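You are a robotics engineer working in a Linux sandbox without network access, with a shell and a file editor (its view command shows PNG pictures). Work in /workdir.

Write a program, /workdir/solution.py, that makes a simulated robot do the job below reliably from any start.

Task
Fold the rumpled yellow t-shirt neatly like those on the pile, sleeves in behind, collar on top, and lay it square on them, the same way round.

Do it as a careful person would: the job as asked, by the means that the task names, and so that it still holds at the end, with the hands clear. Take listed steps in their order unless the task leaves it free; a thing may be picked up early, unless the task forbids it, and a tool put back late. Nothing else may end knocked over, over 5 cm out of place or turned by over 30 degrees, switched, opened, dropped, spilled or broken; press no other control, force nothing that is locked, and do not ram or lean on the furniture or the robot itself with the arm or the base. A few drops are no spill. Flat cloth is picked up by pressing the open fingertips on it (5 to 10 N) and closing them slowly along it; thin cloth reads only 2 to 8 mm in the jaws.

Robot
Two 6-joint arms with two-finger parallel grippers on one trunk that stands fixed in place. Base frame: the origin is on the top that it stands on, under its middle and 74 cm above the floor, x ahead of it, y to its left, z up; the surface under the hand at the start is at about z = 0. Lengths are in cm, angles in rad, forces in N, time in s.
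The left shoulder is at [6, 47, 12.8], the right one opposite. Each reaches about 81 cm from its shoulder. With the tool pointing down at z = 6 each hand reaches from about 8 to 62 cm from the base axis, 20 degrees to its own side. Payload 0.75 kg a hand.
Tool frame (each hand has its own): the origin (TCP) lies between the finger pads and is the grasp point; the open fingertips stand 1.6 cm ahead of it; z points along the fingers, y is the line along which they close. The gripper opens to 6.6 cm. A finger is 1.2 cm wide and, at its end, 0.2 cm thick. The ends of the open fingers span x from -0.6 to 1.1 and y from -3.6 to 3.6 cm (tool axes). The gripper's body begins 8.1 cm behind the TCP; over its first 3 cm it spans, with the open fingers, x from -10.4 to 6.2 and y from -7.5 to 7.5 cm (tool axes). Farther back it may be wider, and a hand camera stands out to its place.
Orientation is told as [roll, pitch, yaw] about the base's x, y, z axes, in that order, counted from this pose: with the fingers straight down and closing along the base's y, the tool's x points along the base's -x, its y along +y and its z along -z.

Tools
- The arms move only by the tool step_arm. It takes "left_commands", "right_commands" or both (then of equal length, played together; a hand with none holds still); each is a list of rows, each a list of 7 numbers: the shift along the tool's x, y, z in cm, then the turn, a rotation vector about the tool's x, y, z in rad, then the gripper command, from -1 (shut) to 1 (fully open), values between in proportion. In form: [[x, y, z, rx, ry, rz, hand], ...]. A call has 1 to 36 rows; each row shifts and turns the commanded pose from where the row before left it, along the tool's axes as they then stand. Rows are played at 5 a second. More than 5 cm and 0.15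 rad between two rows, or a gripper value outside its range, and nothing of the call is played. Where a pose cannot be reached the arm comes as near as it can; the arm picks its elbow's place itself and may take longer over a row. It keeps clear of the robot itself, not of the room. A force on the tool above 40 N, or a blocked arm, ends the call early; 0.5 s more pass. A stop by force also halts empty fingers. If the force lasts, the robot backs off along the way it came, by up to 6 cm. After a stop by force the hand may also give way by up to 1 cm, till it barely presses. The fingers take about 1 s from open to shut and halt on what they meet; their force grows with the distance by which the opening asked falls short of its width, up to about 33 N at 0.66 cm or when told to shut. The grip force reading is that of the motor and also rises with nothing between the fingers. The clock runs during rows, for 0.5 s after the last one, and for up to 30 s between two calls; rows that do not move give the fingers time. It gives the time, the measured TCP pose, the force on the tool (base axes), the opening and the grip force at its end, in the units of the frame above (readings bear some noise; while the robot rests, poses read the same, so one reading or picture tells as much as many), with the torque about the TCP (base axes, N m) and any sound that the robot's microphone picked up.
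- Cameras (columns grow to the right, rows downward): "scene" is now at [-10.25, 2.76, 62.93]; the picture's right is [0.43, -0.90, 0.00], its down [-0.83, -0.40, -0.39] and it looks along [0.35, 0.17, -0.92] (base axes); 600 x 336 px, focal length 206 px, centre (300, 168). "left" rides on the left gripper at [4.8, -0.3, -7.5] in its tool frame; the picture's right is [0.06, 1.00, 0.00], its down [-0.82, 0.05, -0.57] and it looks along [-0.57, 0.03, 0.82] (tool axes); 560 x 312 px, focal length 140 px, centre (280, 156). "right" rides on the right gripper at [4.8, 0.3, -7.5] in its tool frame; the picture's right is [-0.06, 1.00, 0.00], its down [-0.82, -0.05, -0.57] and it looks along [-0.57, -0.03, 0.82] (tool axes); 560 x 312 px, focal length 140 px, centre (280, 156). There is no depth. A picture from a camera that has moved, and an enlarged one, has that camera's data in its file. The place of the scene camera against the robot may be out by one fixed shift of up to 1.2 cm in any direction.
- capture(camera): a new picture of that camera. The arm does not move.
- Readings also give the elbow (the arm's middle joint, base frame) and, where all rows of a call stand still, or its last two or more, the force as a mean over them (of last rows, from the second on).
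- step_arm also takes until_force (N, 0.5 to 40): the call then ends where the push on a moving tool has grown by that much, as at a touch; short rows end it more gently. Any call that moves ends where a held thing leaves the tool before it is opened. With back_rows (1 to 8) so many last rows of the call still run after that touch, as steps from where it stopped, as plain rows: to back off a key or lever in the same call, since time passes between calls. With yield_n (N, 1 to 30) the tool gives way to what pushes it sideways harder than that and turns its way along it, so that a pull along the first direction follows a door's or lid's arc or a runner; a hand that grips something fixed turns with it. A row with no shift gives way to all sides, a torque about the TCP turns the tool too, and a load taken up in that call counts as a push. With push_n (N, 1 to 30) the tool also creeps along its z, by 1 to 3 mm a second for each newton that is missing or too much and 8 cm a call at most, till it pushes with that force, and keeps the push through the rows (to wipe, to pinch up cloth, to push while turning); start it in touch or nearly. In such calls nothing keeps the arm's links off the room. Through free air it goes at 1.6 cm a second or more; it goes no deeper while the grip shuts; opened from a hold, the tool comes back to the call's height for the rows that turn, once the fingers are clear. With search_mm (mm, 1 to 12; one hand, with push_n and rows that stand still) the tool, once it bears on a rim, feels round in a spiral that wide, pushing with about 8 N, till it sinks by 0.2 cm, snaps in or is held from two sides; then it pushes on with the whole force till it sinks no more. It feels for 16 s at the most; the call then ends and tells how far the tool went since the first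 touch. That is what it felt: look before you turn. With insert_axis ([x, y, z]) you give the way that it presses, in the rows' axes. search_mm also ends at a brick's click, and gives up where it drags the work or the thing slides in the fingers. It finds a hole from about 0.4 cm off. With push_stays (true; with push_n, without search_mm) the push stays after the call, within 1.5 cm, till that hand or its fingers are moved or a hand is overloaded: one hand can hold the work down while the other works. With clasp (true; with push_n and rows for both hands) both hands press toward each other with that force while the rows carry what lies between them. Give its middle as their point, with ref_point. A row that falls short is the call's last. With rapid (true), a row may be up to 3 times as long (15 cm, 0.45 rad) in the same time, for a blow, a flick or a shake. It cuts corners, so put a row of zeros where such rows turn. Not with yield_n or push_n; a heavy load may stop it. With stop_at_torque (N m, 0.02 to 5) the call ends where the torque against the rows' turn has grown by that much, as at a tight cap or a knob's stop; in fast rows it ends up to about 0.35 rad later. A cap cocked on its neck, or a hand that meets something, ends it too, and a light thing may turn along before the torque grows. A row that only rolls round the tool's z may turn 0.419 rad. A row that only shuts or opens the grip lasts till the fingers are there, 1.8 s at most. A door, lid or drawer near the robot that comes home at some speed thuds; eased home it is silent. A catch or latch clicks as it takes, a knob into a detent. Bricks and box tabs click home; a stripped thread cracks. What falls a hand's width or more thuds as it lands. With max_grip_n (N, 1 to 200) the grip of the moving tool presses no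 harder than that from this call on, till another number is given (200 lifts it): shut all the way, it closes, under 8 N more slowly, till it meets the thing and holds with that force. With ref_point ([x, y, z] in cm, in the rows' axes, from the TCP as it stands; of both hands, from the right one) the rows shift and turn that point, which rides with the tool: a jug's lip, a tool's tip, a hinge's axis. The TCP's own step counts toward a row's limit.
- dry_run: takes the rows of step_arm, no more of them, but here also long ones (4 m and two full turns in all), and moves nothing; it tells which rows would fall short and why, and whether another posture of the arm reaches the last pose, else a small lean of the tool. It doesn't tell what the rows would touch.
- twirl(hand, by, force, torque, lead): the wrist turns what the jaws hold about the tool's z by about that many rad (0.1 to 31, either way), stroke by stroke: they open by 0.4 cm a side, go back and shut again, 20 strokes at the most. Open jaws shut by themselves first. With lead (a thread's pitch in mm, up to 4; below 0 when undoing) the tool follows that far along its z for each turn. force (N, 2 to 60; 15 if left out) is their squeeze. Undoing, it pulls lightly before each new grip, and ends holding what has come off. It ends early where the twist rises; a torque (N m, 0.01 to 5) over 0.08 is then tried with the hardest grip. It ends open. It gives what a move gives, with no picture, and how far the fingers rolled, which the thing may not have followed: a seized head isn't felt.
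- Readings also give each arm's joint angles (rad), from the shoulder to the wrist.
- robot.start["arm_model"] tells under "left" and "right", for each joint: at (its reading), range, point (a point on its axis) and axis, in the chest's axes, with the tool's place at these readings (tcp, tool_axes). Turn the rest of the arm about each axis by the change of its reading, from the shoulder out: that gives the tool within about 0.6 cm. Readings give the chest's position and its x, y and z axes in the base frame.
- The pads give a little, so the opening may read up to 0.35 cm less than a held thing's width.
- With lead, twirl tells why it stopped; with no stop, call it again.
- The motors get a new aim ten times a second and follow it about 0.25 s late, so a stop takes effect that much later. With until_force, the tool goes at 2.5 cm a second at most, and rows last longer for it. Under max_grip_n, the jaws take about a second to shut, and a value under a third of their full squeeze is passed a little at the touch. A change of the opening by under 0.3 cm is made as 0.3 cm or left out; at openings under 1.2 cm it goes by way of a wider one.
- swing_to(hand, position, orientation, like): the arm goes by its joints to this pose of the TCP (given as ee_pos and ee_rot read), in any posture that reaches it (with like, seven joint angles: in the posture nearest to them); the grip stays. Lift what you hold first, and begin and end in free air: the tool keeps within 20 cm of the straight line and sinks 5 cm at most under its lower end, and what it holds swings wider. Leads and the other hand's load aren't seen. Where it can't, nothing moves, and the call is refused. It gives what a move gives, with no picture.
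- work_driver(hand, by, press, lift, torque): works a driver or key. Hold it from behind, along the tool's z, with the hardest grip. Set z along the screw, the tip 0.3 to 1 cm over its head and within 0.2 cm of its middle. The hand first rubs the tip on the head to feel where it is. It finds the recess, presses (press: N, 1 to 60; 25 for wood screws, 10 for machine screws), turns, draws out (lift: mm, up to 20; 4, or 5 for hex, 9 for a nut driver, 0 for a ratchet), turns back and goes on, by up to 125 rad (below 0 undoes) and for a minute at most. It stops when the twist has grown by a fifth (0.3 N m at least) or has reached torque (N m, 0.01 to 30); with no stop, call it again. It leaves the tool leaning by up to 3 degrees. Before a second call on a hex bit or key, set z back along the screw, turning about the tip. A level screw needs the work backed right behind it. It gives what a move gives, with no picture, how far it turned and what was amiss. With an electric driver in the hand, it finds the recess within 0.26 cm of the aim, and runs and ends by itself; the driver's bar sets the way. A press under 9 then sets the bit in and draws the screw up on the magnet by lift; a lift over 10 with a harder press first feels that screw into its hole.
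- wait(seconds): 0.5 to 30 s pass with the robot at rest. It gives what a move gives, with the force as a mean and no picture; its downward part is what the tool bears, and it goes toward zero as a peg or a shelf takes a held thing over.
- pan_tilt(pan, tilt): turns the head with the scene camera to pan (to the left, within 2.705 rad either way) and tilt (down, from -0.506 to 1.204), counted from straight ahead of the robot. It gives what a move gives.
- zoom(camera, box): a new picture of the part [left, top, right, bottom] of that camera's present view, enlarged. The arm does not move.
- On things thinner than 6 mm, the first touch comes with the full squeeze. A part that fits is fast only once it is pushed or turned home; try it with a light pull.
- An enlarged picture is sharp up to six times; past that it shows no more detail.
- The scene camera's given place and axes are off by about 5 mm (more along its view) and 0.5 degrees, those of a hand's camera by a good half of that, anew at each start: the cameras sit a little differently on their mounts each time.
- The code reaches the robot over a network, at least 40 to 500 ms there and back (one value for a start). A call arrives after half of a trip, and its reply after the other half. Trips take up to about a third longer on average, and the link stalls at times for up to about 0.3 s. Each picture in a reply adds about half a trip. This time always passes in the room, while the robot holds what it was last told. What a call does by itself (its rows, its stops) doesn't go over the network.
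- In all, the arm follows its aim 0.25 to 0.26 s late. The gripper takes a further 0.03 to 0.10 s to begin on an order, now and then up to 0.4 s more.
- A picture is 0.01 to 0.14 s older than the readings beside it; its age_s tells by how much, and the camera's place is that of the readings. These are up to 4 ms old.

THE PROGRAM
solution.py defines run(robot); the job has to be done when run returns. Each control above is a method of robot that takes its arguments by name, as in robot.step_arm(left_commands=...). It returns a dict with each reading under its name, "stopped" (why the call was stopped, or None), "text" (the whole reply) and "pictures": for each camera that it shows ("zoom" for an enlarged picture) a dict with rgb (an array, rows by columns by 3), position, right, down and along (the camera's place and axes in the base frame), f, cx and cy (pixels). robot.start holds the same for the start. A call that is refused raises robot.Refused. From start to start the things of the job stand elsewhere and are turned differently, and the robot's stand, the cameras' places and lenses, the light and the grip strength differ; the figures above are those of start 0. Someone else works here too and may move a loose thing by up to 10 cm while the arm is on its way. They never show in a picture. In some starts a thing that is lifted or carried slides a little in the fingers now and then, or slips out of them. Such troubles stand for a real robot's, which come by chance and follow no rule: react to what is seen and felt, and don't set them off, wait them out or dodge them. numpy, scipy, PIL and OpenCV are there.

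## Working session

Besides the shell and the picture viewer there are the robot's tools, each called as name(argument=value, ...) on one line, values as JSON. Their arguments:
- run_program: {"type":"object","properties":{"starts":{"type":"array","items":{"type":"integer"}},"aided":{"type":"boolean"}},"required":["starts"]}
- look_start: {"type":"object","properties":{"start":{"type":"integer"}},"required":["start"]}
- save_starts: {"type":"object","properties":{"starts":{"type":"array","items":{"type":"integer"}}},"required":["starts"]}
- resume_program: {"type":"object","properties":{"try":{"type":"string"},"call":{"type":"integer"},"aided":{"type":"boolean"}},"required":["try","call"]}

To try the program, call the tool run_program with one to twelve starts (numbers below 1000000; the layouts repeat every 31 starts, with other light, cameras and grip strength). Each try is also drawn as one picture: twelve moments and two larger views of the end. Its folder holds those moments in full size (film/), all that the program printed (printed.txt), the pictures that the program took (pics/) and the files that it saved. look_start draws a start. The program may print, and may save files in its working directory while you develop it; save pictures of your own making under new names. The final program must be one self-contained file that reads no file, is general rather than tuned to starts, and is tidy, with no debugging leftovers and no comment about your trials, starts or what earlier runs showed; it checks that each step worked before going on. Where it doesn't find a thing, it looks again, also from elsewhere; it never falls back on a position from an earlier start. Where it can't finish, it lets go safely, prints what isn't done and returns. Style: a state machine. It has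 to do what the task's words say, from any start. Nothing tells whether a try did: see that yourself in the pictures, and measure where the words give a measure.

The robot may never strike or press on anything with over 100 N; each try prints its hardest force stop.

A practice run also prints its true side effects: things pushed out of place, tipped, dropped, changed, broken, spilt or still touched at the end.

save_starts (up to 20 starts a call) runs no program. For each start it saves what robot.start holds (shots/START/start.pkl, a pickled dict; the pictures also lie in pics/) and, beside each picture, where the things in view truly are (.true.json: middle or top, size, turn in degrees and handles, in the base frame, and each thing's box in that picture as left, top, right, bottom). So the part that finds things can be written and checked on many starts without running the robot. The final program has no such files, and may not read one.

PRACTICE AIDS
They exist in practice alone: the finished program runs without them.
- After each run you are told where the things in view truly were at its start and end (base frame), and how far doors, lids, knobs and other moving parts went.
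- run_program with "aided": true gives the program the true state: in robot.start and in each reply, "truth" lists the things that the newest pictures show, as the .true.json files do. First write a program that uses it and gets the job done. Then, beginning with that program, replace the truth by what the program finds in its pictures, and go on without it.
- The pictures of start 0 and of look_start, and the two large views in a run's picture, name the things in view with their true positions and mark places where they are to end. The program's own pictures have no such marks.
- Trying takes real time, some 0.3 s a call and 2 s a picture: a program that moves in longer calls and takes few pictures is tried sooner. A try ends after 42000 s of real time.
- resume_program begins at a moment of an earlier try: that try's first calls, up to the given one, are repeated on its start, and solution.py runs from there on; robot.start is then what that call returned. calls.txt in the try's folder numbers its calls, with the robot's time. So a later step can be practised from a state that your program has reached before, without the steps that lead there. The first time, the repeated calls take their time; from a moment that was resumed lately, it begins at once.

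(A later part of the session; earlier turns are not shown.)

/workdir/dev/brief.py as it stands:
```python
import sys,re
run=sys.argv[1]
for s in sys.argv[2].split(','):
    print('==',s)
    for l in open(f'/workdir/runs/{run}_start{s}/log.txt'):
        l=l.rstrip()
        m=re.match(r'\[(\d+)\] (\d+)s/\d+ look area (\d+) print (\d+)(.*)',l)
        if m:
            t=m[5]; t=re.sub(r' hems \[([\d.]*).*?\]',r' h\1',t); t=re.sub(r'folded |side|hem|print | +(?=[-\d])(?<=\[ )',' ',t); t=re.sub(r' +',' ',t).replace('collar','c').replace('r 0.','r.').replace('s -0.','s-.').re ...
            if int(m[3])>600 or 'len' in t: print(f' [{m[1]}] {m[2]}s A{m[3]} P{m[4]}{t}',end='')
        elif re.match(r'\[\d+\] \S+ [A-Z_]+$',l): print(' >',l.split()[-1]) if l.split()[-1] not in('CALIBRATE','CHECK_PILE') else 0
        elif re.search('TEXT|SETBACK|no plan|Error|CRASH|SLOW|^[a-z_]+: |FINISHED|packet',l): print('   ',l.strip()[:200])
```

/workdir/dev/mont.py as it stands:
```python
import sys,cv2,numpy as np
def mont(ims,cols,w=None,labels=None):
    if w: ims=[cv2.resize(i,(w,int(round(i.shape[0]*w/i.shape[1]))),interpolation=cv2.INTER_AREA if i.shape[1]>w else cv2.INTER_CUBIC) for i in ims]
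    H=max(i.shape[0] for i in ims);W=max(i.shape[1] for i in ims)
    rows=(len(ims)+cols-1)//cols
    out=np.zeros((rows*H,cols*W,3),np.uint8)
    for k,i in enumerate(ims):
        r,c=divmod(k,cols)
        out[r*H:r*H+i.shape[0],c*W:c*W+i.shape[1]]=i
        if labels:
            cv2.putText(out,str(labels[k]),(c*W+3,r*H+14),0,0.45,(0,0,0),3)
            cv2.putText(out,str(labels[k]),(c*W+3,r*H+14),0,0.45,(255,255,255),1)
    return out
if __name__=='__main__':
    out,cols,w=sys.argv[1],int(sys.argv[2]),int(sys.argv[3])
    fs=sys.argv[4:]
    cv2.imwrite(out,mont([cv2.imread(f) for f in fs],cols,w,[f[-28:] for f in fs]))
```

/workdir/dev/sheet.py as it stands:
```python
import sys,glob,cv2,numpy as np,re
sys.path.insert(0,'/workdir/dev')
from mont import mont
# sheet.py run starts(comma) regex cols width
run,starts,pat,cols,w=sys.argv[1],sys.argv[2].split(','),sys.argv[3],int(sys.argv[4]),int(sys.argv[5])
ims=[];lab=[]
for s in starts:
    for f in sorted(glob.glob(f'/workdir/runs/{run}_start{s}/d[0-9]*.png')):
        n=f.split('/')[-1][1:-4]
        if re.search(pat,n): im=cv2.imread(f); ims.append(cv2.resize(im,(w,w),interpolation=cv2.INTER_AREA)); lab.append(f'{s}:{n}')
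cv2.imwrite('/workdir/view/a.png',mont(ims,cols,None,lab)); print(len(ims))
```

```bash
cd /workdir; python dev/brief.py 031 93,95,97,100,106,109,112,121,123
```

```text
== 93
 > SHAKE_OUT
 [37] 58s A1121 P0 c 0.38 down h1.5 > LAY_BY_SHOULDERS
 [59] 96s A1119 P57 c 0.12 up h4.2 > LAY_BY_SHOULDERS
 [76] 128s A1221 P60 c 0.42 up h2.7 > LAY_BY_HEM
 [92] 158s A1321 P60 c 0.06 up h2.4 > FOLD_SIDES
 [111] 191s A662 P60 | len 41.9 top 1.8 (r.14 s-.03) -1(8.3..6.9 r.47 b 1.0) 1(8.7..7.4 r.35 b 0.3) [ 0.7 -13.1] wr 3 > FOLD_IN_HALF
    packet State.SHIFT_PACKET stay 19.5 {'left': (2.0, array([-4. ,  2.4])), 'right': (86.6, array([3. , 2.4]))}
 [126] 219s A367 P68 | len 21.1 top 1.4 (r.13 s.03) -1(9.5..8.5 r.14 b 0.3) 1(8.6..7.6 r.05 b 0.1) [ -0.5 -11.9] wr 0 > SHIFT_PACKET
    packet State.LAY_ON_PILE stay 0.2 {'left': (4.4, array([-3. ,  2.4])), 'right': (10.6, array([3. , 2.4]))}
 [141] 240s A364 P64 | len 21.1 top 1.6 (r.13 s.00) -1(8.6..7.5 r.27 b 0.4) 1(9.5..8.5 r.08 b 0.2) [ 0.3 -11.9] wr 0 > LAY_ON_PILE
    TEXT 150 stopped in row 2 (left hand): the held thing left the tool; the commanded pose is now the measured one
 > DONE
    FINISHED [195] 316s/11027 setbacks 0
== 95
 > SHAKE_OUT
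 [37] 62s A1025 P18 c 0.15 up h14.1 > LAY_BY_SHOULDERS
 [54] 95s A1336 P58 c 0.09 up h0.9 > FOLD_SIDES
 [72] 128s A740 P64 | len 43.0 top 1.5 (r.06 s.02) -1(9.0..8.1 r.08 b 0.2) 1(8.8..8.0 r.34 b 0.7) [ 0.3 -14.3] wr 0 > FOLD_IN_HALF
    packet State.LAY_ON_PILE stay 0.0 {'left': (1.8, array([-3.,  0.])), 'right': (7.3, array([3. , 2.4]))}
 [86] 156s A407 P65 | len 22.8 top 1.3 (r.10 s-.02) -1(9.0..8.8 r.09 b 0.2) 1(9.1..8.8 r.09 b 0.1) [ 0.5 -13.5] wr 0 > LAY_ON_PILE
    TEXT 96 stopped in row 2 (left hand): the force on the tool passed its limit at 47 N (the readings are from after the stop); the commanded pose is now the measured one
    SETBACK [96] 174s/6039 l [11.5 16.6  0.5] w1.72 q[ 1.4 -0.1  2.5 -0.2  0.3 -1.4] | r [ 32.8 -47.   23.9] w2.16 q[ 0.  -0.3  1.8  0.   1.6 -0.3]
    lay_on_pile: a move was stopped: stopped in row 2 (left hand): the force on the tool passed its limit at 47 N (the readings are from after the stop); the commanded pose is now the measured one
 > RECOVER
    packet State.LAY_ON_PILE stay 0.0 {'left': (1.8, array([-3.,  0.])), 'right': (6.8, array([3. , 1.2]))}
 [106] 186s A404 P64 | len 22.9 top 1.4 (r.08 s-.01) -1(9.0..8.5 r.14 b 0.3) 1(9.1..8.6 r.09 b 0.1) [ 0.4 -13.5] wr 0 > LAY_ON_PILE
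    TEXT 121 stopped in row 7 (right hand): the held thing left the tool; the commanded pose is now the measured one
 > DONE
    TEXT 145 stopped in row 1 (right hand): the force on the tool passed its limit at 41 N (the readings are from after the stop); the commanded pose is now the measured one
    FINISHED [145] 252s/9602 setbacks 1
== 97
 > SHAKE_OUT
 [48] 86s A958 P17 c 0.30 up h12.9 > LAY_BY_SHOULDERS
 [64] 119s A1403 P62 c 0.26 up h0.9 > FOLD_SIDES
 [82] 154s A707 P62 | len 42.0 top 1.8 (r.09 s.05) -1(8.4..7.9 r.06 b 0.1) 1(8.4..7.9 r.28 b 0.7) [ 0.4 -12.7] wr 0 > FOLD_IN_HALF
    packet State.LAY_ON_PILE stay 0.0 {'left': (1.8, array([-3.,  0.])), 'right': (2.0, array([ 3. , -0.6]))}
 [96] 184s A383 P68 | len 22.3 top 1.4 (r.15 s-.04) -1(9.7..9.2 r.13 b 0.4) 1(7.8..7.3 r.07 b 0.1) [ -0.7 -12.5] wr 0 > LAY_ON_PILE
    TEXT 106 stopped in row 2 (left hand): the held thing left the tool; the commanded pose is now the measured one
 > DONE
    FINISHED [151] 280s/10503 setbacks 0
== 100
 > SHAKE_OUT
 [37] 62s A966 P13 c 0.05 up h15.4 > LAY_BY_SHOULDERS
 [53] 94s A1298 P55 c 0.26 up h1.7 > FOLD_SIDES
 [73] 132s A780 P56 | len 41.5 top 2.0 (r.12 s-.11) -1(10.6..9.7 r.27 b 1.1) 1(8.6..7.7 r.21 b 0.2) [ -1. -12.6] wr 2 > FOLD_IN_HALF
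    packet None stay 0.3 {'left': (1.8, array([-3.,  0.])), 'right': (4.5, array([3., 0.]))}
 [87] 159s A445 P45 | len 21.5 top 1.5 (r.12 s.02) -1(13.2..12.0 r.25 b 0.2) 1(8.7..7.5 r.37 b 0.9) [ -1.6 -12.3] wr 1 > LAY_BY_SHOULDERS
 [104] 193s A922 P33 c 0.26 up h21.4 > LAY_BY_SHOULDERS
 [119] 223s A1124 P46 c 0.31 up h1.4 > LAY_BY_HEM
 [134] 254s A1244 P58 c 0.29 up h0.8 > LAY_BY_SHOULDERS
 [156] 296s A1228 P35 c 0.18 up h10.4 > SHAKE_OUT
 [181] 343s A882 P20 c 0.41 none h4.3 > GIVE_UP
    FINISHED [181] 343s/11279 setbacks 0
== 106
 > SHAKE_OUT
 [36] 56s A941 P18 c 0.07 up h13.4 > LAY_BY_SHOULDERS
 [51] 82s A1302 P57 c 0.29 up h1.4 > FOLD_SIDES
 [69] 112s A734 P61 | len 41.9 top 2.7 (r.45 s-.02) -1(10.9..10.3 r.36 b 1.5) 1(6.9..6.3 r.31 b 0.3) [ -1.4 -12. ] wr 1 > FOLD_SIDES
 [88] 143s A781 P61 | len 41.8 top 2.3 (r.28 s-.06) -1(9.1..9.2 r.41 b 1.5) 1(8.9..9.0 r.18 b 0.3) [ -0.7 -12. ] wr 5 > FOLD_IN_HALF
    packet State.LAY_ON_PILE stay 0.0 {'left': (1.8, array([-3.,  0.])), 'right': (1.8, array([3., 0.]))}
 [103] 169s A430 P66 | len 22.1 top 1.6 (r.08 s-.04) -1(9.8..9.0 r.10 b 0.2) 1(9.9..9.0 r.17 b 0.4) [ 0. -11.4] wr 0 > LAY_ON_PILE
    TEXT 135 left hand out of reach, approached as far as the arm can: row 5 (row 5: joint 6 at its end (1 is at the shoulder); short by 0.7 cm and 0.0 rad)
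    TEXT 136 left hand out of reach, approached as far as the arm can: row 1 (row 1: joint 6 at its end (1 is at the shoulder); short by 2.2 cm and 0.035 rad)
    TEXT 137 left hand out of reach, approached as far as the arm can: row 1 (row 1: joint 6 at its end (1 is at the shoulder); short by 3.0 cm and 0.035 rad)
    TEXT 138 left hand out of reach, approached as far as the arm can: row 1 (row 1: joint 6 at its end (1 is at the shoulder); short by 3.6 cm and 0.035 rad)
    TEXT 139 left hand out of reach, approached as far as the arm can: row 1 (row 1: joint 6 at its end (1 is at the shoulder); short by 4.3 cm and 0.035 rad)
    TEXT 140 left hand out of reach, approached as far as the arm can: row 1 (row 1: joint 6 at its end (1 is at the shoulder); short by 4.4 cm and 0.035 rad)
    SETBACK [140] 218s/8843 l [ 18.9 -27.9  10. ] w4.02 q[ 1.4  0.9  1.  -1.6  0.1  3. ] | r [ 27.9 -44.1  13.1] w3.96 q[-0.3 -0.1  2.1  0.4  1.6 -0.8]
    lay_on_pile: a hand fell short of its pose
 > RECOVER
 > TAKE_OFF_PILE
    SETBACK [159] 244s/9685 l [ 6.9  9.  41.3] w0.04 q[ 1.7 -0.1  1.2 -0.3  1.6  0. ] | r [ 7.7 -4.9 41.5] w0.18 q[ 1.5 -0.   1.   0.   1.6  0.3]
    take_off_pile: the cloth slipped out of the fingers
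 > RECOVER
 > SHAKE_OUT
 [203] 314s A947 P66 c 0.10 up h11.7 > GIVE_UP
    FINISHED [203] 314s/11032 setbacks 2
== 109
 > SHAKE_OUT
 [36] 62s A926 P11 c 0.14 up h12.2 > LAY_BY_SHOULDERS
 [51] 92s A1335 P59 c 0.15 up h0.8 > FOLD_SIDES
 [69] 126s A723 P64 | len 42.6 top 1.2 (r.16 s.04) -1(8.9..7.3 r.54 b 1.4) 1(9.3..7.6 r.15 b 0.2) [ 0.1 -13.1] wr 0 > FOLD_IN_HALF
    packet State.LAY_ON_PILE stay 0.1 {'left': (1.8, array([-3.,  0.])), 'right': (1.8, array([3. , 0.6]))}
 [83] 155s A416 P66 | len 22.8 top 1.3 (r.17 s-.01) -1(9.6..8.1 r.24 b 0.6) 1(10.0..8.5 r.10 b 0.1) [ 0.7 -12.5] wr 0 > LAY_ON_PILE
 > TAKE_OFF_PILE
    no plan [(216.5, 2682.0), (40.3, 121.2)]
    SETBACK [118] 210s/9324 l [32.7 46.9 23.8] w3.98 q[-0.  -0.3  1.8  0.   1.7  1.2] | r [ 32.8 -47.2  24. ] w3.98 q[-0.  -0.3  1.8  0.   1.7  0.9]
    take_off_pile: the hands cannot work there
 > RECOVER
 > TAKE_OFF_PILE
    no plan [(216.4, 2681.5), (40.2, 120.7)]
    SETBACK [128] 224s/9357 l [32.9 47.  23.6] w3.48 q[ 0.  -0.3  1.8 -0.   1.6  0. ] | r [ 33.  -47.1  23.8] w3.48 q[-0.  -0.3  1.8  0.   1.6  0. ]
    take_off_pile: the hands cannot work there
 > RECOVER
 > TAKE_OFF_PILE
    no plan [(216.4, 2681.5), (40.1, 120.3)]
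    SETBACK [138] 235s/9390 l [32.9 47.  23.6] w3.48 q[ 0.  -0.3  1.8  0.   1.6  0. ] | r [ 32.9 -47.1  23.7] w3.48 q[-0.  -0.3  1.8  0.   1.7  0. ]
    take_off_pile: the hands cannot work there
 > RECOVER
 > GIVE_UP
    FINISHED [148] 247s/9419 setbacks 3
== 112
 > SHAKE_OUT
 [37] 58s A927 P13 c 0.11 up h14.9 > LAY_BY_SHOULDERS
 [53] 88s A1335 P59 c 0.07 up h0.4 > FOLD_SIDES
 [74] 127s A799 P64 | len 42.4 top 0.9 (r.17 s-.05) -1(9.4..7.4 r.21 b 0.6) 1(11.2..9.1 r.14 b 0.3) [ -0.6 -13.6] wr 0 > FOLD_SIDES
 [93] 157s A720 P61 | len 42.1 top 1.2 (r.14 s.07) -1(8.5..6.5 r.31 b 1.1) 1(10.4..8.3 r.22 b 0.3) [ -0.4 -13.9] wr 8 > FOLD_IN_HALF
    packet State.LAY_ON_PILE stay 1.2 {'left': (3.1, array([-3. ,  1.2])), 'right': (15.9, array([3. , 2.4]))}
 [107] 183s A410 P62 | len 22.0 top 1.1 (r.08 s-.02) -1(9.5..8.5 r.07 b 0.1) 1(9.9..9.0 r.25 b 0.4) [ -1.1 -13.5] wr 0 > LAY_ON_PILE
    TEXT 126 stopped in row 2 (right hand): the held thing left the tool; the commanded pose is now the measured one
 > DONE
    TEXT 153 left hand out of reach, approached as far as the arm can: row 1 (row 1: the arm would meet the robot's body; short by 1.0 cm and 0.017 rad)
    TEXT 154 left hand out of reach, approached as far as the arm can: row 1 (row 1: the arm would meet the robot's body; short by 4.8 cm and 0.087 rad)
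    TEXT 155 left hand out of reach, approached as far as the arm can: row 1 (row 1: the arm would meet the robot's body; short by 5.0 cm and 0.14 rad)
    FINISHED [155] 255s/10144 setbacks 0
== 121
 > SHAKE_OUT
 [50] 79s A940 P10 c 0.38 up h13.5 > LAY_BY_SHOULDERS
 [67] 108s A1283 P55 c 0.15 up h0.6 > LAY_BY_HEM
 [82] 136s A1309 P62 c 0.25 up h5.5 > FOLD_SIDES
 [102] 170s A758 P61 | len 41.6 top 1.2 (r.43 s-.01) -1(10.7..10.6 r.46 b 1.1) 1(7.4..7.3 r.39 b 0.4) [ 0.4 -13.3] wr 3 > FOLD_SIDES
 [122] 202s A593 P65 | len 41.6 top 1.7 (r.04 s-.04) -1(8.4..8.3 r.35 b 0.1) 1(6.0..5.9 r 1.50 b 4.0) [ -0. -12.] wr 0 > FOLD_SIDES
 [141] 234s A676 P58 | len 42.3 top 1.7 (r.81 s.03) -1(7.5..6.0 r.19 b 0.5) 1(10.1..8.6 r.55 b 0.5) [ 0.4 -12.6] wr 1 > FOLD_IN_HALF
    packet State.LAY_ON_PILE stay 0.0 {'left': (1.8, array([-3.,  0.])), 'right': (14.7, array([ 3. , -2.4]))}
 [156] 260s A378 P62 | len 20.8 top 1.8 (r.12 s-.01) -1(9.5..8.6 r.22 b 0.6) 1(9.7..8.8 r.16 b 0.2) [ -1.7 -12.1] wr 2 > LAY_ON_PILE
    TEXT 169 stopped in row 4 (left hand): the force on the tool passed its limit at 59 N (the readings are from after the stop); the commanded pose is now the measured one
    SETBACK [169] 279s/9507 l [ 9.2 21.   0.2] w5.51 q[ 1.5 -0.1  2.4 -0.   0.7 -1.3] | r [ 32.8 -46.8  24. ] w2.16 q[ 0.  -0.3  1.8 -0.   1.6 -0.2]
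    lay_on_pile: a move was stopped: stopped in row 4 (left hand): the force on the tool passed its limit at 59 N (the readings are from after the stop); the commanded pose is now the measured one
 > RECOVER
    packet State.LAY_ON_PILE stay 0.0 {'left': (1.8, array([-3.,  0.])), 'right': (7.7, array([ 3. , -1.2]))}
 [179] 289s A384 P61 | len 21.1 top 1.7 (r.26 s.02) -1(9.1..8.4 r.15 b 0.3) 1(10.0..9.3 r.15 b 0.2) [ -1.5 -12.4] wr 2 > LAY_ON_PILE
    TEXT 188 stopped in row 4 (left hand): the force on the tool passed its limit at 52 N (the readings are from after the stop); the commanded pose is now the measured one
    SETBACK [188] 304s/9822 l [ 9.2 22.1  0.2] w5.18 q[ 1.5 -0.1  2.5 -0.1  0.7 -1.3] | r [ 32.9 -46.9  23.6] w3.53 q[ 0.  -0.3  1.8 -0.   1.6  0. ]
    lay_on_pile: a move was stopped: stopped in row 4 (left hand): the force on the tool passed its limit at 52 N (the readings are from after the stop); the commanded pose is now the measured one
 > RECOVER
    packet State.LAY_ON_PILE stay 0.0 {'left': (1.8, array([-3.,  0.])), 'right': (7.1, array([ 3. , -2.4]))}
 [198] 314s A385 P61 | len 21.1 top 1.8 (r.25 s.02) -1(9.1..8.3 r.13 b 0.4) 1(10.1..9.4 r.15 b 0.2) [ -1.4 -12.3] wr 2 > LAY_ON_PILE
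    TEXT 206 stopped in row 4 (left hand): the force on the tool passed its limit at 56 N (the readings are from after the stop); the commanded pose is now the measured one
    SETBACK [206] 326s/10096 l [ 9.2 22.   0.3] w5.36 q[ 1.5 -0.1  2.5 -0.1  0.7  1.8] | r [ 32.9 -46.9  23.6] w3.53 q[ 0.  -0.3  1.8 -0.   1.6 -0. ]
    lay_on_pile: a move was stopped: stopped in row 4 (left hand): the force on the tool passed its limit at 56 N (the readings are from after the stop); the commanded pose is now the measured one
 > RECOVER
    packet State.LAY_ON_PILE stay 0.0 {'left': (1.8, array([-3.,  0.])), 'right': (7.1, array([ 3. , -2.4]))}
 [216] 336s A385 P61 | len 21.2 top 1.8 (r.26 s.01) -1(9.1..8.3 r.13 b 0.3) 1(10.1..9.4 r.15 b 0.2) [ -1.4 -12.3] wr 2 > LAY_ON_PILE
    TEXT 225 stopped in row 4 (left hand): the force on the tool passed its limit at 63 N (the readings are from after the stop); the commanded pose is now the measured one
    SETBACK [225] 349s/10241 l [ 8.8 22.   0.2] w5.40 q[ 1.5 -0.1  2.5 -0.1  0.7  1.8] | r [ 32.9 -47.   23.5] w3.53 q[ 0.  -0.3  1.8 -0.   1.6 -0. ]
    lay_on_pile: a move was stopped: stopped in row 4 (left hand): the force on the tool passed its limit at 63 N (the readings are from after the stop); the commanded pose is now the measured one
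 > GIVE_UP
    FINISHED [226] 349s/10243 setbacks 4
== 123
 > SHAKE_OUT
 [37] 67s A933 P0 c 0.17 up h3.5 > LAY_BY_SHOULDERS
 [52] 99s A1358 P59 c 0.26 up h4.0 > FOLD_SIDES
 [70] 136s A766 P57 | len 41.9 top 1.7 (r.14 s-.08) -1(11.1..10.4 r.07 b 0.1) 1(7.9..7.2 r.14 b 0.3) [ 0.5 -12.7] wr 1 > FOLD_IN_HALF
    packet State.LAY_ON_PILE stay 0.1 {'left': (1.8, array([-3.,  0.])), 'right': (4.4, array([3. , 2.4]))}
 [84] 165s A406 P64 | len 20.9 top 1.7 (r.06 s-.03) -1(13.3..12.6 r.25 b 0.5) 1(6.9..6.1 r.14 b 0.3) [ -0.9 -11.8] wr 0 > LAY_ON_PILE
    TEXT 94 stopped in row 2 (left hand): the held thing left the tool; the commanded pose is now the measured one
 > TAKE_OFF_PILE
 [141] 264s A929 P44 c 0.18 up h20.7 > LAY_BY_SHOULDERS
 [168] 317s A1245 P45 c 0.29 up h0.6 > GIVE_UP
    FINISHED [168] 317s/11446 setbacks 0
```

```bash
cd /workdir; python dev/sheet.py 031 93,95,97,112,106,109,123 'end' 7 220; for s in 93 95 97 112 106 109 123; do echo == $s; grep -B1 -E "END pile" runs/031_start$s/log.txt | sed 's/own.*top/top/' | cut -c1-200; grep -E "^ +(pat|stroke)" runs/031_start$s/log.txt; done
```

```text
14
== 93
       truth  neck (0.5 10.7 6.4) top 9.8 open 0.26 corners (10.4 10.2 7.3) (-8.4 10.3 7.2) (-7.1 -10.3 7.6) (7.7 -10.5 8.0)
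   END pile [22.96, -8.69, -0.0] State.DONE [0.4, 0.05, 0.15, 0.1, 0.11]
--
       truth  neck (0.1 10.3 6.4) top 9.5 open 0.26 corners (9.8 10.3 7.7) (-8.5 10.1 7.5) (-7.2 -10.4 7.3) (7.6 -10.6 7.8)
   END pile [22.96, -8.69, -0.0] State.DONE [0.38, 0.18, 0.02, 0.13, 0.04]
--
       truth  neck (0.1 10.3 6.4) top 9.5 open 0.27 corners (9.8 10.3 7.6) (-8.5 10.1 7.5) (-7.1 -10.6 6.8) (7.5 -10.8 7.1)
   END pile [22.96, -8.69, -0.0] State.DONE [0.37, 0.17, 0.07, 0.12, 0.04]
      stroke l [-5.  -4.5] z1.9 F6 | r [ 4.9 -4.3] z1.5 F3
      stroke l [-11.3  -4.9] z0.9 F-3 | r [11.1 -4.5] z1.2 F-2
      pat l [-5.2 -7.3] z1.3 F10 | r [ 5.3 -7.2] z1.1 F11
      pat l [-5.1 -7.3] z1.3 F11 | r [ 5.2 -7.3] z1.0 F8
== 95
       truth  neck (0.6 11.5 6.4) top 10.0 open 0.29 corners (10.4 10.3 6.2) (-7.9 11.3 7.8) (-7.4 -10.2 8.7) (8.5 -9.7 7.0)
   END pile [21.92, -17.29, 0.05] State.DONE [0.43, 0.91, 0.09, 0.06, 0.83]
      pat l [-5.4 -6.9] z1.2 F8 | r [ 4.6 -6.9] z2.1 F32
== 97
       truth  neck (-2.8 10.9 6.4) top 10.4 open 0.28 corners (-10.4 10.2 6.7) (-8.0 -11.0 7.9) (8.4 -9.0 7.9) (9.0 10.2 5.9)
   END pile [23.18, -18.45, -0.35] State.DONE [0.41, 0.11, 0.28, 0.67, 0.43]
--
       truth  neck (-5.3 10.1 6.4) top 10.2 open 0.28 corners (-12.4 9.1 4.8) (-8.5 -11.6 7.0) (7.3 -8.2 9.0) (6.9 10.3 7.5)
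   END pile [23.18, -18.45, -0.35] State.GIVE_UP [0.83, 1.45, 0.06, 1.15, 0.94]
--
       truth  neck (-5.4 10.3 6.4) top 9.8 open 0.28 corners (-12.6 9.1 4.9) (-8.3 -11.7 7.1) (7.5 -8.3 8.3) (7.0 10.4 7.5)
   END pile [23.18, -18.45, -0.35] State.GIVE_UP [0.63, 1.36, 0.01, 1.24, 1.04]
      stroke l [-4.9 -4.4] z1.8 F3 | r [ 4.8 -4.4] z1.7 F7
      stroke l [-10.8  -5. ] z0.2 F-3 | r [11.6 -4.8] z1.2 F-1
      pat l [-5.3 -7.2] z1.3 F8 | r [ 5.4 -7.3] z0.7 F7
      pat l [-5.2 -7.2] z1.1 F8 | r [ 5.7 -7.2] z0.4 F3
== 112
       truth  neck (0.3 10.5 6.4) top 10.2 open 0.28 corners (-9.7 10.1 6.7) (-8.7 -10.3 8.1) (7.5 -11.8 7.3) (10.2 8.9 7.1)
   END pile [5.31, -21.68, -0.11] State.DONE [0.41, 0.5, 0.17, 0.42, 0.25]
      pat l [-5.3 -7. ] z1.0 F5 | r [ 5.1 -7.4] z1.0 F17
      pat l [-5.2 -7. ] z0.8 F7 | r [ 5.1 -7.4] z1.0 F15
== 106
       truth  neck (-0.1 12.2 5.7) top 10.3 open 0.3 corners (10.9 9.8 6.4) (-9.4 12.0 7.7) (-9.9 -8.3 7.2) (8.6 -9.5 7.5)
   END pile [28.23, -32.76, 0.59] State.TAKE_OFF_PILE [0.73, 0.06, 1.08, 0.71, 0.62]
== 109
       truth  neck (-2.7 3.0 6.4) top 11.7 open 0.23 corners (-13.0 3.7 6.0) (-10.7 -12.8 7.6) (5.9 -11.4 7.8) (7.1 5.0 6.4)
   END pile [28.44, -31.87, -0.34] State.TAKE_OFF_PILE [0.57, 1.1, 1.21, 0.11, 1.53]
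--
       truth  neck (-2.7 3.0 6.4) top 11.7 open 0.23 corners (-13.0 3.7 6.0) (-10.7 -12.8 7.6) (5.9 -11.4 7.8) (7.1 5.0 6.4)
   END pile [28.44, -31.87, -0.34] State.TAKE_OFF_PILE [0.58, 1.11, 1.21, 0.11, 1.54]
--
       truth  neck (-2.7 3.0 6.4) top 11.7 open 0.23 corners (-13.0 3.7 6.0) (-10.7 -12.8 7.6) (5.9 -11.4 7.8) (7.1 5.0 6.4)
   END pile [28.44, -31.87, -0.34] State.TAKE_OFF_PILE [0.57, 1.1, 1.21, 0.12, 1.54]
--
       truth  neck (-2.7 3.0 6.4) top 11.7 open 0.23 corners (-13.0 3.7 6.0) (-10.7 -12.8 7.6) (5.9 -11.4 7.8) (7.1 5.0 6.4)
   END pile [28.44, -31.87, -0.34] State.GIVE_UP [0.57, 1.1, 1.21, 0.12, 1.54]
== 123
       truth  neck (0.5 10.2 6.4) top 11.8 open 0.27 corners (-8.0 9.4 8.4) (-9.3 -9.3 7.8) (9.5 -9.6 6.5) (10.0 8.6 7.0)
   END pile [20.37, -18.51, -0.51] State.TAKE_OFF_PILE [0.5, 1.22, 0.26, 0.29, 0.25]
```

View /workdir/view/a.png

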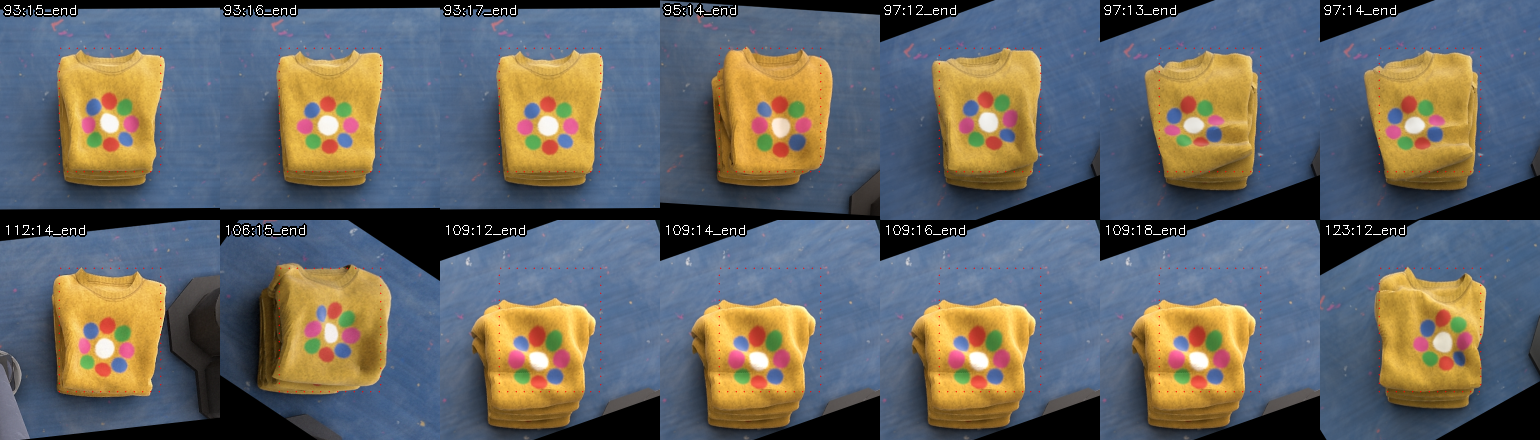

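```bash
cd /workdir; python dev/sheet.py 031 100,123,121,106 'look' 8 200
```

```text
36
```

View /workdir/view/a.png

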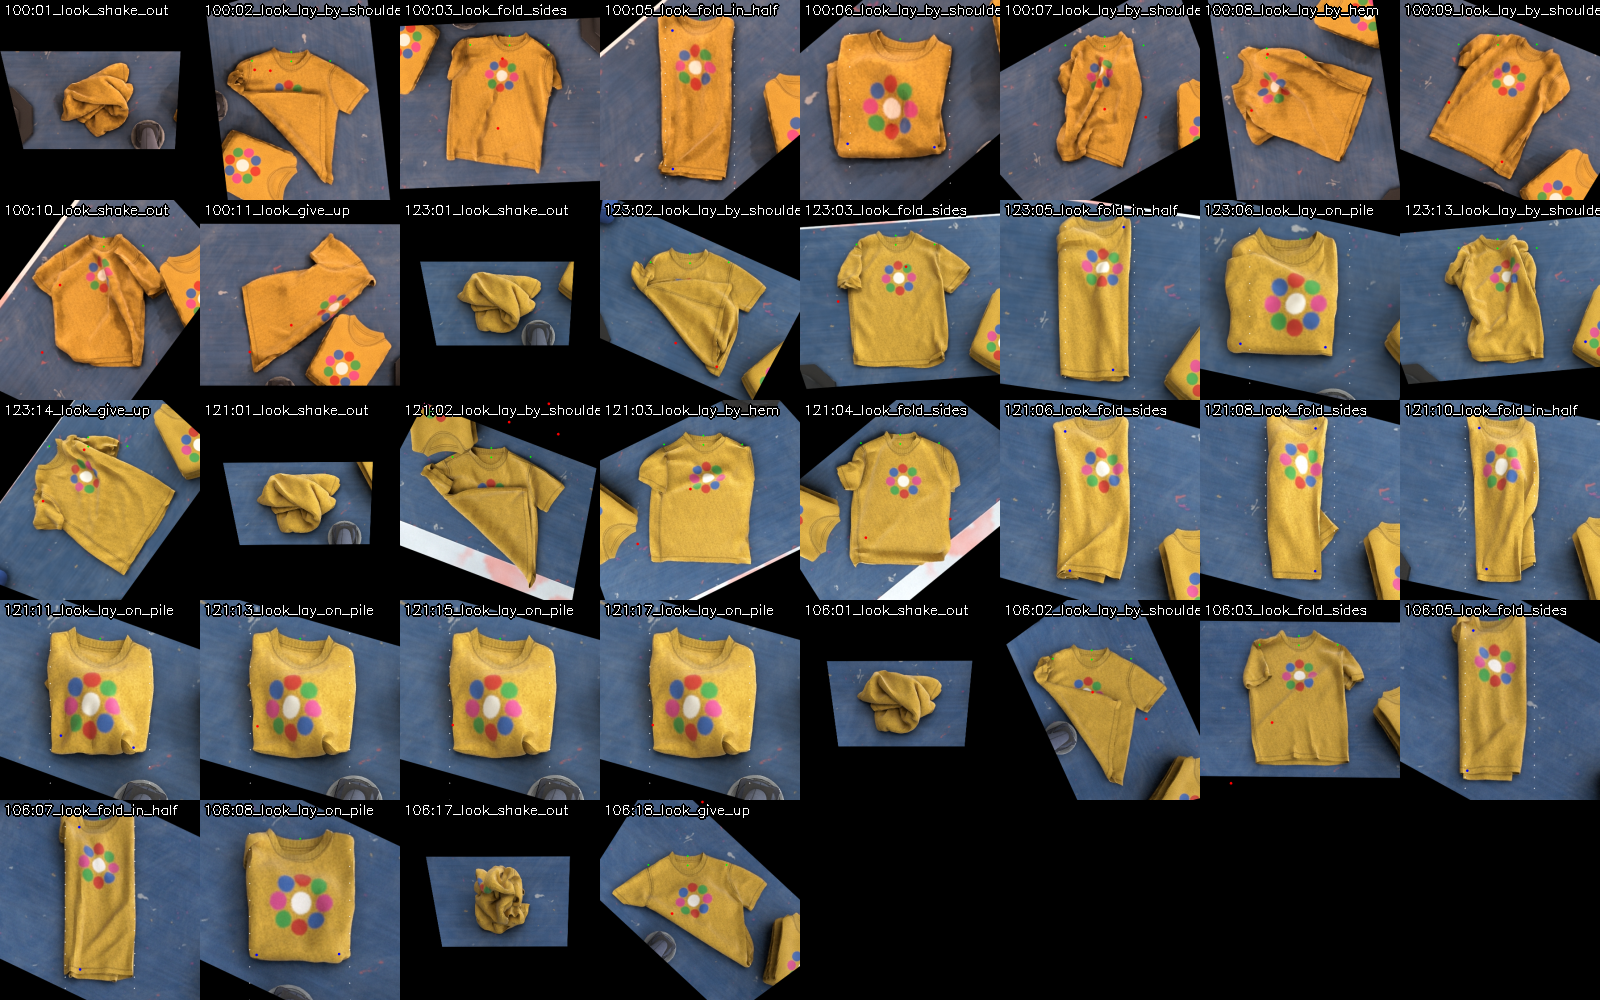

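```bash
cd /workdir; python dev/brief.py 031 96,103,111 | cut -c1-190; grep -h "far end" runs/031_start*/log.txt | awk '{print $3,$4}' | tr '\n' ' '; python dev/sheet.py 031 96,103,111 'look|setback' 9 176
```

```text
== 96
 > SHAKE_OUT
 [51] 90s A774 P14 c 0.07 up h19.0 > LAY_BY_SHOULDERS
 [68] 125s A1220 P59 c 0.08 up h2.9 > FOLD_SIDES
 [86] 157s A791 P62 | len 42.9 top 1.6 (r.25 s.16) -1(9.0..6.8 r.27 b 0.8) 1(11.4..9.2 r.13 b 0.3) [ 0.1 -14.4] wr 0 > FOLD_SIDES
 [105] 189s A752 P61 | len 43.0 top 1.5 (r.22 s.09) -1(8.5..6.6 r.44 b 1.3) 1(10.7..8.8 r.28 b 0.2) [ -0.4 -14.4] wr 1 > FOLD_IN_HALF
    packet State.SHIFT_PACKET stay 41.2 {'left': (22.4, array([14.,  0.])), 'right': (26.4, array([-6. ,  4.8]))}
 [119] 217s A432 P63 | len 22.9 top 1.5 (r.04 s.00) -1(9.4..9.1 r.41 b 0.4) 1(10.6..10.3 r.11 b 0.1) [ -1.4 -14.6] wr 3 > SHIFT_PACKET
    packet State.SHIFT_PACKET stay 13.0 {'left': (7.6, array([3. , 2.4])), 'right': (24.7, array([-3. ,  2.4]))}
 [135] 244s A432 P58 | len 22.0 top 1.7 (r.11 s.04) -1(9.2..8.5 r.36 b 0.6) 1(11.3..10.7 r.07 b 0.1) [ -0.6 -14. ] wr 4 > SHIFT_PACKET
    packet State.LAY_ON_PILE stay 13.5 {'left': (7.3, array([4. , 3.2])), 'right': (25.2, array([-3. ,  2.4]))}
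 [148] 266s A422 P57 | len 22.0 top 1.5 (r.16 s.06) -1(9.3..8.8 r.29 b 0.5) 1(10.6..10.1 r.35 b 0.4) [ -0.8 -14.1] wr 4 > LAY_ON_PILE
    packet State.LAY_ON_PILE stay 12.0 {'left': (9.0, array([3. , 1.8])), 'right': (15.2, array([-3. ,  2.4]))}
 [159] 288s A426 P59 | len 22.1 top 1.8 (r.13 s.09) -1(9.5..8.7 r.29 b 0.4) 1(10.6..9.9 r.35 b 0.9) [ -0.6 -14.2] wr 2 > LAY_ON_PILE
    packet None stay 14.5 {'left': (18.7, array([3. , 1.2])), 'right': (15.3, array([-3. ,  2.4]))}
 [170] 309s A424 P59 | len 22.0 top 1.8 (r.12 s.09) -1(9.8..9.1 r.28 b 0.4) 1(10.2..9.5 r.37 b 1.0) [ -0.9 -14.1] wr 1 > GIVE_UP
    FINISHED [170] 309s/10929 setbacks 0
== 103
 > SHAKE_OUT
 > LAY_BY_SHOULDERS
 [68] 110s A908 P46 c 0.33 up h9.1 > LAY_BY_SHOULDERS
 [86] 143s A959 P61 c 0.31 up h20.8 > LAY_BY_SHOULDERS
 [104] 176s A1012 P64 c 0.33 up h23.3 > LAY_BY_SHOULDERS
    no plan [(262.7, 1718.8), (153.0, 164.4)]
    SETBACK [104] 176s/6570 l [32.8 47.  23.7] w3.54 q[ 0.  -0.3  1.8  0.   1.6 -0.2] | r [ 32.6 -46.8  23.8] w3.54 q[-0.  -0.3  1.8  0.   1.6  0.7]
    lay_by_shoulders: the hands cannot work there
 > SHAKE_OUT
 > SHAKE_OUT
 [172] 296s A661 P0 c 0.35 none h13.7 > SHAKE_OUT
 [197] 341s A661 P0 c 0.29 none h3.8 > GIVE_UP
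    FINISHED [197] 341s/11390 setbacks 1
== 111
 > SHAKE_OUT
 [50] 78s A719 P0 c 0.39 up h6.8 > LAY_BY_SHOULDERS
    SETBACK [68] 107s/4133 l [21.4 -8.3 -0. ] w0.30 q[ 1.2  0.8  1.1  0.3  1.2 -1.2] | r [ -2.6 -11.1   2.1] w0.00 q[ 2.2  0.5  1.8 -0.7  1.4  2.3]
    lay_by_shoulders: the fingers did not catch the cloth
 > RECOVER
 [78] 120s A723 P0 c 0.32 up h6.6 > LAY_BY_SHOULDERS
 [97] 152s A919 P54 c 0.34 up h16.9 > LAY_BY_SHOULDERS
 [115] 184s A817 P44 c 0.25 up h4.5 > LAY_BY_SHOULDERS
 [132] 214s A913 P46 c 0.43 none h4.6 > SHAKE_OUT
 [158] 258s A715 P59 c 0.06 up h21.5 > LAY_BY_SHOULDERS
 [176] 290s A1092 P53 c 0.18 up h17.1 > FOLD_SIDES
 [196] 323s A762 P59 | len 42.0 top 1.1 (r.07 s.12) -1(9.2..8.2 r.31 b 0.2) 1(10.2..9.1 r.15 b 0.2) [ 0.1 -12.8] wr 0 > FOLD_IN_HALF
    packet State.LAY_ON_PILE stay 11.4 {'left': (13.7, array([3., 0.])), 'right': (42.2, array([-3. ,  2.4]))}
 [211] 349s A422 P59 | len 22.4 top 1.5 (r.11 s-.07) -1(10.0..10.1 r.21 b 0.2) 1(9.0..9.2 r.30 b 0.9) [ -1.4 -13.8] wr 0 > LAY_ON_PILE
    packet State.SHIFT_PACKET stay 12.6 {'left': (9.1, array([3. , 0.6])), 'right': (34.4, array([-3. ,  2.4]))}
 [226] 372s A419 P58 | len 22.2 top 1.5 (r.10 s-.00) -1(9.8..9.4 r.22 b 0.2) 1(9.5..9.1 r.29 b 0.7) [ -0.7 -13.8] wr 0 > SHIFT_PACKET
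    TEXT 238 left hand out of reach, approached as far as the arm can: row 1 (row 1: the arm would meet the robot's body; short by 0.4 cm and 0.0 rad)
    TEXT 239 left hand out of reach, approached as far as the arm can: row 1 (row 1: the arm would meet the robot's body; short by 2.2 cm and 0.017 rad)
    TEXT 240 left hand out of reach, approached as far as the arm can: row 1 (row 1: the arm would meet the robot's body; short by 3.7 cm and 0.017 rad)
    TEXT 241 left hand out of reach, approached as far as the arm can: row 1 (row 1: the arm would meet the robot's body; short by 4.8 cm and 0.017 rad)
    TEXT 242 left hand out of reach, approached as far as the arm can: row 1 (row 1: the arm would meet the robot's body; short by 4.9 cm and 0.017 rad)
    SETBACK [242] 393s/12070 l [14.1  2.1  1.8] w3.96 q[ 1.6  0.4  1.9 -0.8  0.8  0. ] | r [ 32.7 -46.8  23.5] w2.16 q[-0.  -0.3  1.8  0.   1.7  1.5]
    shift_packet: a hand fell short of its pose
 > RECOVER
    packet State.LAY_ON_PILE stay 12.4 {'left': (18.6, array([3. , 1.8])), 'right': (8.1, array([-3. ,  2.4]))}
 [252] 405s A423 P57 | len 22.2 top 1.5 (r.12 s-.02) -1(10.2..9.6 r.21 b 0.2) 1(9.3..8.7 r.31 b 0.7) [ -0.9 -13.8] wr 0 > LAY_ON_PILE
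    TEXT 272 left hand out of reach, approached as far as the arm can: row 4 (row 4: the arm would meet the robot's body; short by 1.4 cm and 0.07 rad)
    TEXT 273 left hand out of reach, approached as far as the arm can: row 1 (row 1: the arm would meet the robot's body; short by 3.8 cm and 0.14 rad)
    TEXT 274 left hand out of reach, approached as far as the arm can: row 1 (row 1: the arm would meet the robot's body; short by 4.8 cm and 0.14 rad)
    SETBACK [274] 438s/13087 l [ 9.6  7.9 24.3] w0.60 q[ 1.9  0.2  1.5 -0.8  1.7 -0.2] | r [15.   3.7 24. ] w0.63 q[ 1.2  0.   1.7  0.7  0.7 -0. ]
    lay_on_pile: a hand fell short of its pose
 > RECOVER
 > GIVE_UP
    FINISHED [289] 455s/13485 setbacks 3
[44.1] [23] [47.4] [167] [39.1] [23] [45.5] [37] [39.4] [117] [37.6] [132] [42.9] [158] [40.6] [183] [44.1] [23] [50.9] [189] [43.9] [23] [34.7] [24] [42.2] [37] [45.6] [144] [43.3] [23] [39.0] [24] [48.9] [37] [40.2] [23] [48.0] [23] [43.3] [23] [36.8] [24] [44.0] [37] [42.3] [23] 35
```

View /workdir/view/a.png

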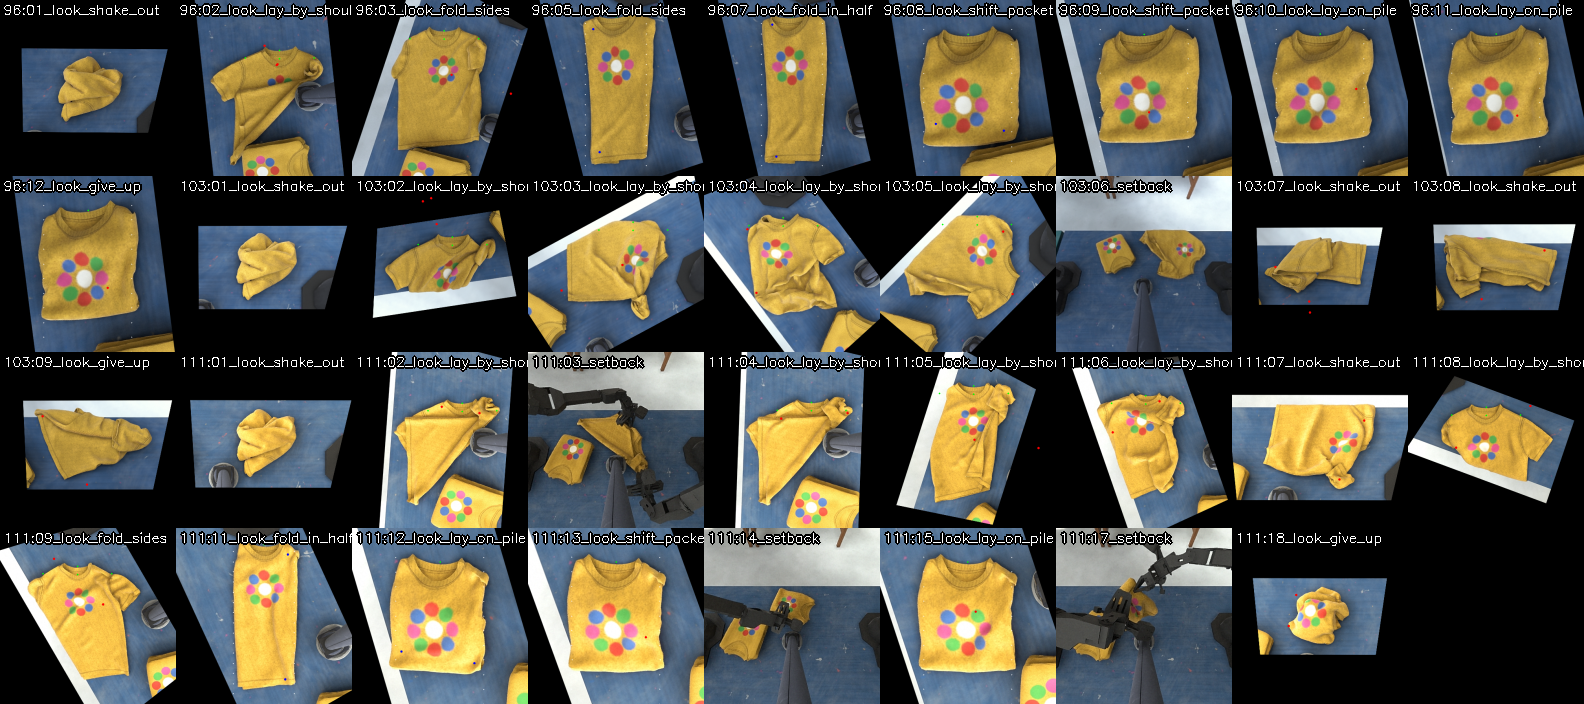

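```bash
cd /workdir; for s in 109 106; do echo == $s; sed -n '/ LAY_ON_PILE$/,/END pile/p' runs/031_start$s/log.txt | grep -v TEXT | sed 's/own.*top/top/' | cut -c1-230 | head -24; done
```

```text
== 109
[83] 155s/6031 LAY_ON_PILE
   plan [0.0, 4.0, 10.0, 20.0] 33.5 droop 0.27 [] {'l': ['sw12', '46/-15/-6', '88/-0/24', '60/0/0'], 'r': ['sw0', '46/-15/-6', '46/-15/-6', '32/-15/-6']} 1.1s
     press l r=40 tilt=32 z5.0 F2>z3.4 F5>z1.4 F13>z1.4 F11>z1.2 F5>z0.9 F6 e[0.2 0.8] W0.80 16s
     press r r=46 tilt=32 z4.7 F3>z3.3 F3>z1.5 F15>z1.5 F10>z1.3 F6>z1.4 F8 e[ 0.5 -0.4] W0.68 14s
     carry [101] 189s/7815 l [16.5 10.2 23.1] lag[-0.2  0.3 -1.1] w0.72 q[ 1.1 -0.4  2.1  0.4  0.7  1.4] | r [19.2 -0.3 23.5] lag[-0.3 -0.2 -0.7] w0.54 q[1.  0.2 1.5 0.8 1.2 0.5]
       truth hands(0.0 0.0 23.3) neck (-0.4 4.2 6.6) top 25.4 open 0.15 
   find_pile err 0.28 shift 0.0
     costs [ 0.  0.  0. 11.]
     carry [106] 196s/8374 l [ 33.2 -26.5  25. ] lag[ 0.  -0.1 -1.1] w0.70 q[1.1 0.9 0.7 1.3 0.2 0.4] | r [ 29.7 -36.7  26. ] lag[-0.2  0.  -0.2] w0.54 q[-0.2 -0.4  2.   0.8  1.7  0.1]
       truth hands(0.0 0.0 25.5) neck (0.9 3.8 8.8) top 26.6 open 0.14 
     costs [10.  3.]
     carry [108] 198s/8519 l [ 32.1 -26.3  18.8] lag[ 0.4 -0.  -0.6] w0.70 q[1.1 1.  0.7 1.2 0.4 0.2] | r [ 28.6 -36.4  18.6] lag[ 0.1 -0.2  0. ] w0.54 q[-0.2 -0.3  2.3  0.8  1.5 -0.1]
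       truth hands(0.0 0.0 18.7) neck (0.8 4.2 6.4) top 19.2 open 0.15 
     carry [110] 200s/8711 l [ 27.3 -25.2  12.3] lag[-0.1 -0.2 -0.3] w0.70 q[1.1 1.  0.7 1.3 0.7 0.2] | r [ 24.4 -34.9  12. ] lag[ 0.2 -0.2  0.2] w0.54 q[-0.2 -0.4  2.5  0.9  1.3 -0.2]
       truth hands(0.0 0.0 12.2) neck (1.0 8.8 6.4) top 13.0 open 0.2 
     carry [112] 202s/8938 l [ 25.9 -23.5   7.9] lag[ 1.6  0.1 -0. ] w0.73 q[1.1 1.  0.8 1.  0.6 0.5] | r [ 21.2 -33.5   8. ] lag[ 0.7 -0.2  0.5] w0.56 q[ 0.  -0.5  2.6  0.7  1.1 -0. ]
       truth hands(0.0 0.0 8.0) neck (0.2 11.7 6.4) top 11.8 open 0.22 
     laid [113] 202s/8984 l err[1.7 0.2 0.2] w0.73 | r err[0.5 0.1 0.3] w0.56
[115] 206s/9292 CHECK_PILE
       truth  neck (-2.7 3.0 6.4) top 11.7 open 0.23 corners (-13.0 3.7 6.0) (-10.7 -12.8 7.6) (5.9 -11.4 7.8) (7.1 5.0 6.4)
   END pile [28.44, -31.87, -0.34] State.TAKE_OFF_PILE [0.57, 1.1, 1.21, 0.11, 1.53]
== 106
[103] 169s/6029 LAY_ON_PILE
   plan [0.0, 4.0, 10.0, 20.0] 24.7 droop 0.65 [] {'l': ['sw-12', '46/-30/-6', '60/-45/-6', '74/0/-12'], 'r': ['sw-12', '46/-30/-6', '46/-15/-0', '32/-0/-6']} 1.2s
     press l r=39 tilt=32 z5.2 F4>z3.8 F4>z1.2 F5>z1.1 F16>z1.1 F9>z0.8 F4>z0.9 F7 e[-0.4  0.3] W0.76 14s
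     press r r=48 tilt=32 z5.5 F3>z4.0 F3>z1.0 F4>z0.9 F17>z0.9 F12>z0.5 F4>z0.3 F5 e[-0.1 -0.4] W0.76 14s
     carry [123] 200s/7493 l [18.7 12.3 23.4] lag[-0.2  0.1 -0.8] w0.68 q[ 0.8 -0.4  2.2  1.1  0.9  0.6] | r [23.5  1.7 24.2] lag[-0.3 -0.2  0. ] w0.60 q[0.9 0.5 1.1 0.9 1.6 0.8]
       truth hands(0.0 0.0 23.8) neck (-1.3 5.3 9.1) top 27.6 open 0.16 
   find_pile err 0.24 shift 0.1
     carry [127] 206s/7966 l [ 33.  -22.8  25.6] lag[ 0.3  0.1 -0.6] w0.68 q[1.1 0.8 0.8 1.  0.5 1.2] | r [ 39.3 -32.5  25.6] lag[ 0.2 -0.1 -0.6] w0.60 q[ 0.1  0.3  1.3  0.7  2.  -0. ]
       truth hands(0.0 0.0 25.6) neck (-0.6 4.3 10.2) top 28.4 open 0.15 
     carry [129] 207s/8113 l [ 30.1 -24.6  18.3] lag[-0.1 -0.  -0.7] w0.68 q[1.2 0.8 0.8 0.5 0.4 1.5] | r [ 36.5 -33.6  19.1] lag[-0.   0.2  0.1] w0.50 q[ 0.1  0.3  1.5  0.6  2.  -0. ]
       truth hands(0.0 0.0 18.7) neck (-0.8 6.3 3.7) top 21.9 open 0.17 
     carry [131] 209s/8239 l [ 25.4 -27.6  11.8] lag[ 0.   0.3 -0.9] w0.68 q[1.3 0.9 0.8 0.3 0.3 1.7] | r [ 31.6 -37.3  11.7] lag[ 0.   0.3 -0.1] w0.50 q[ 0.   0.3  1.8  0.5  1.8 -0.3]
       truth hands(0.0 0.0 11.7) neck (-1.1 13.1 2.4) top 14.3 open 0.24 
     costs [ 4. 25.]
     carry [133] 211s/8485 l [ 20.6 -29.6   8.1] lag[ 0.8 -0.  -0.6] w0.68 q[ 1.4  1.   0.8 -1.6  0.1  3.1] | r [ 26.6 -40.6   7.8] lag[ 0.1  0.4 -0.1] w0.48 q[-0.1 -0.1  2.3  0.5  1.3 -0.8]
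       truth hands(0.0 0.0 7.9) neck (-1.0 17.3 5.7) top 10.6 open 0.3 
     laid [134] 211s/8493 l err[0.4 1.7 0.4] w0.68 | r err[0.1 0.1 0.1] w0.48
   SETBACK [140] 218s/8843 l [ 18.9 -27.9  10. ] w4.02 q[ 1.4  0.9  1.  -1.6  0.1  3. ] | r [ 27.9 -44.1  13.1] w3.96 q[-0.3 -0.1  2.1  0.4  1.6 -0.8]
lay_on_pile: a hand fell short of its pose
[141] 218s/8847 RECOVER
[148] 228s/9085 CHECK_PILE
       truth  neck (-0.1 12.2 5.7) top 10.3 open 0.3 corners (10.9 9.8 6.4) (-9.4 12.0 7.7) (-9.9 -8.3 7.2) (8.6 -9.5 7.5)
   END pile [28.23, -32.76, 0.59] State.TAKE_OFF_PILE [0.73, 0.06, 1.08, 0.71, 0.62]
```

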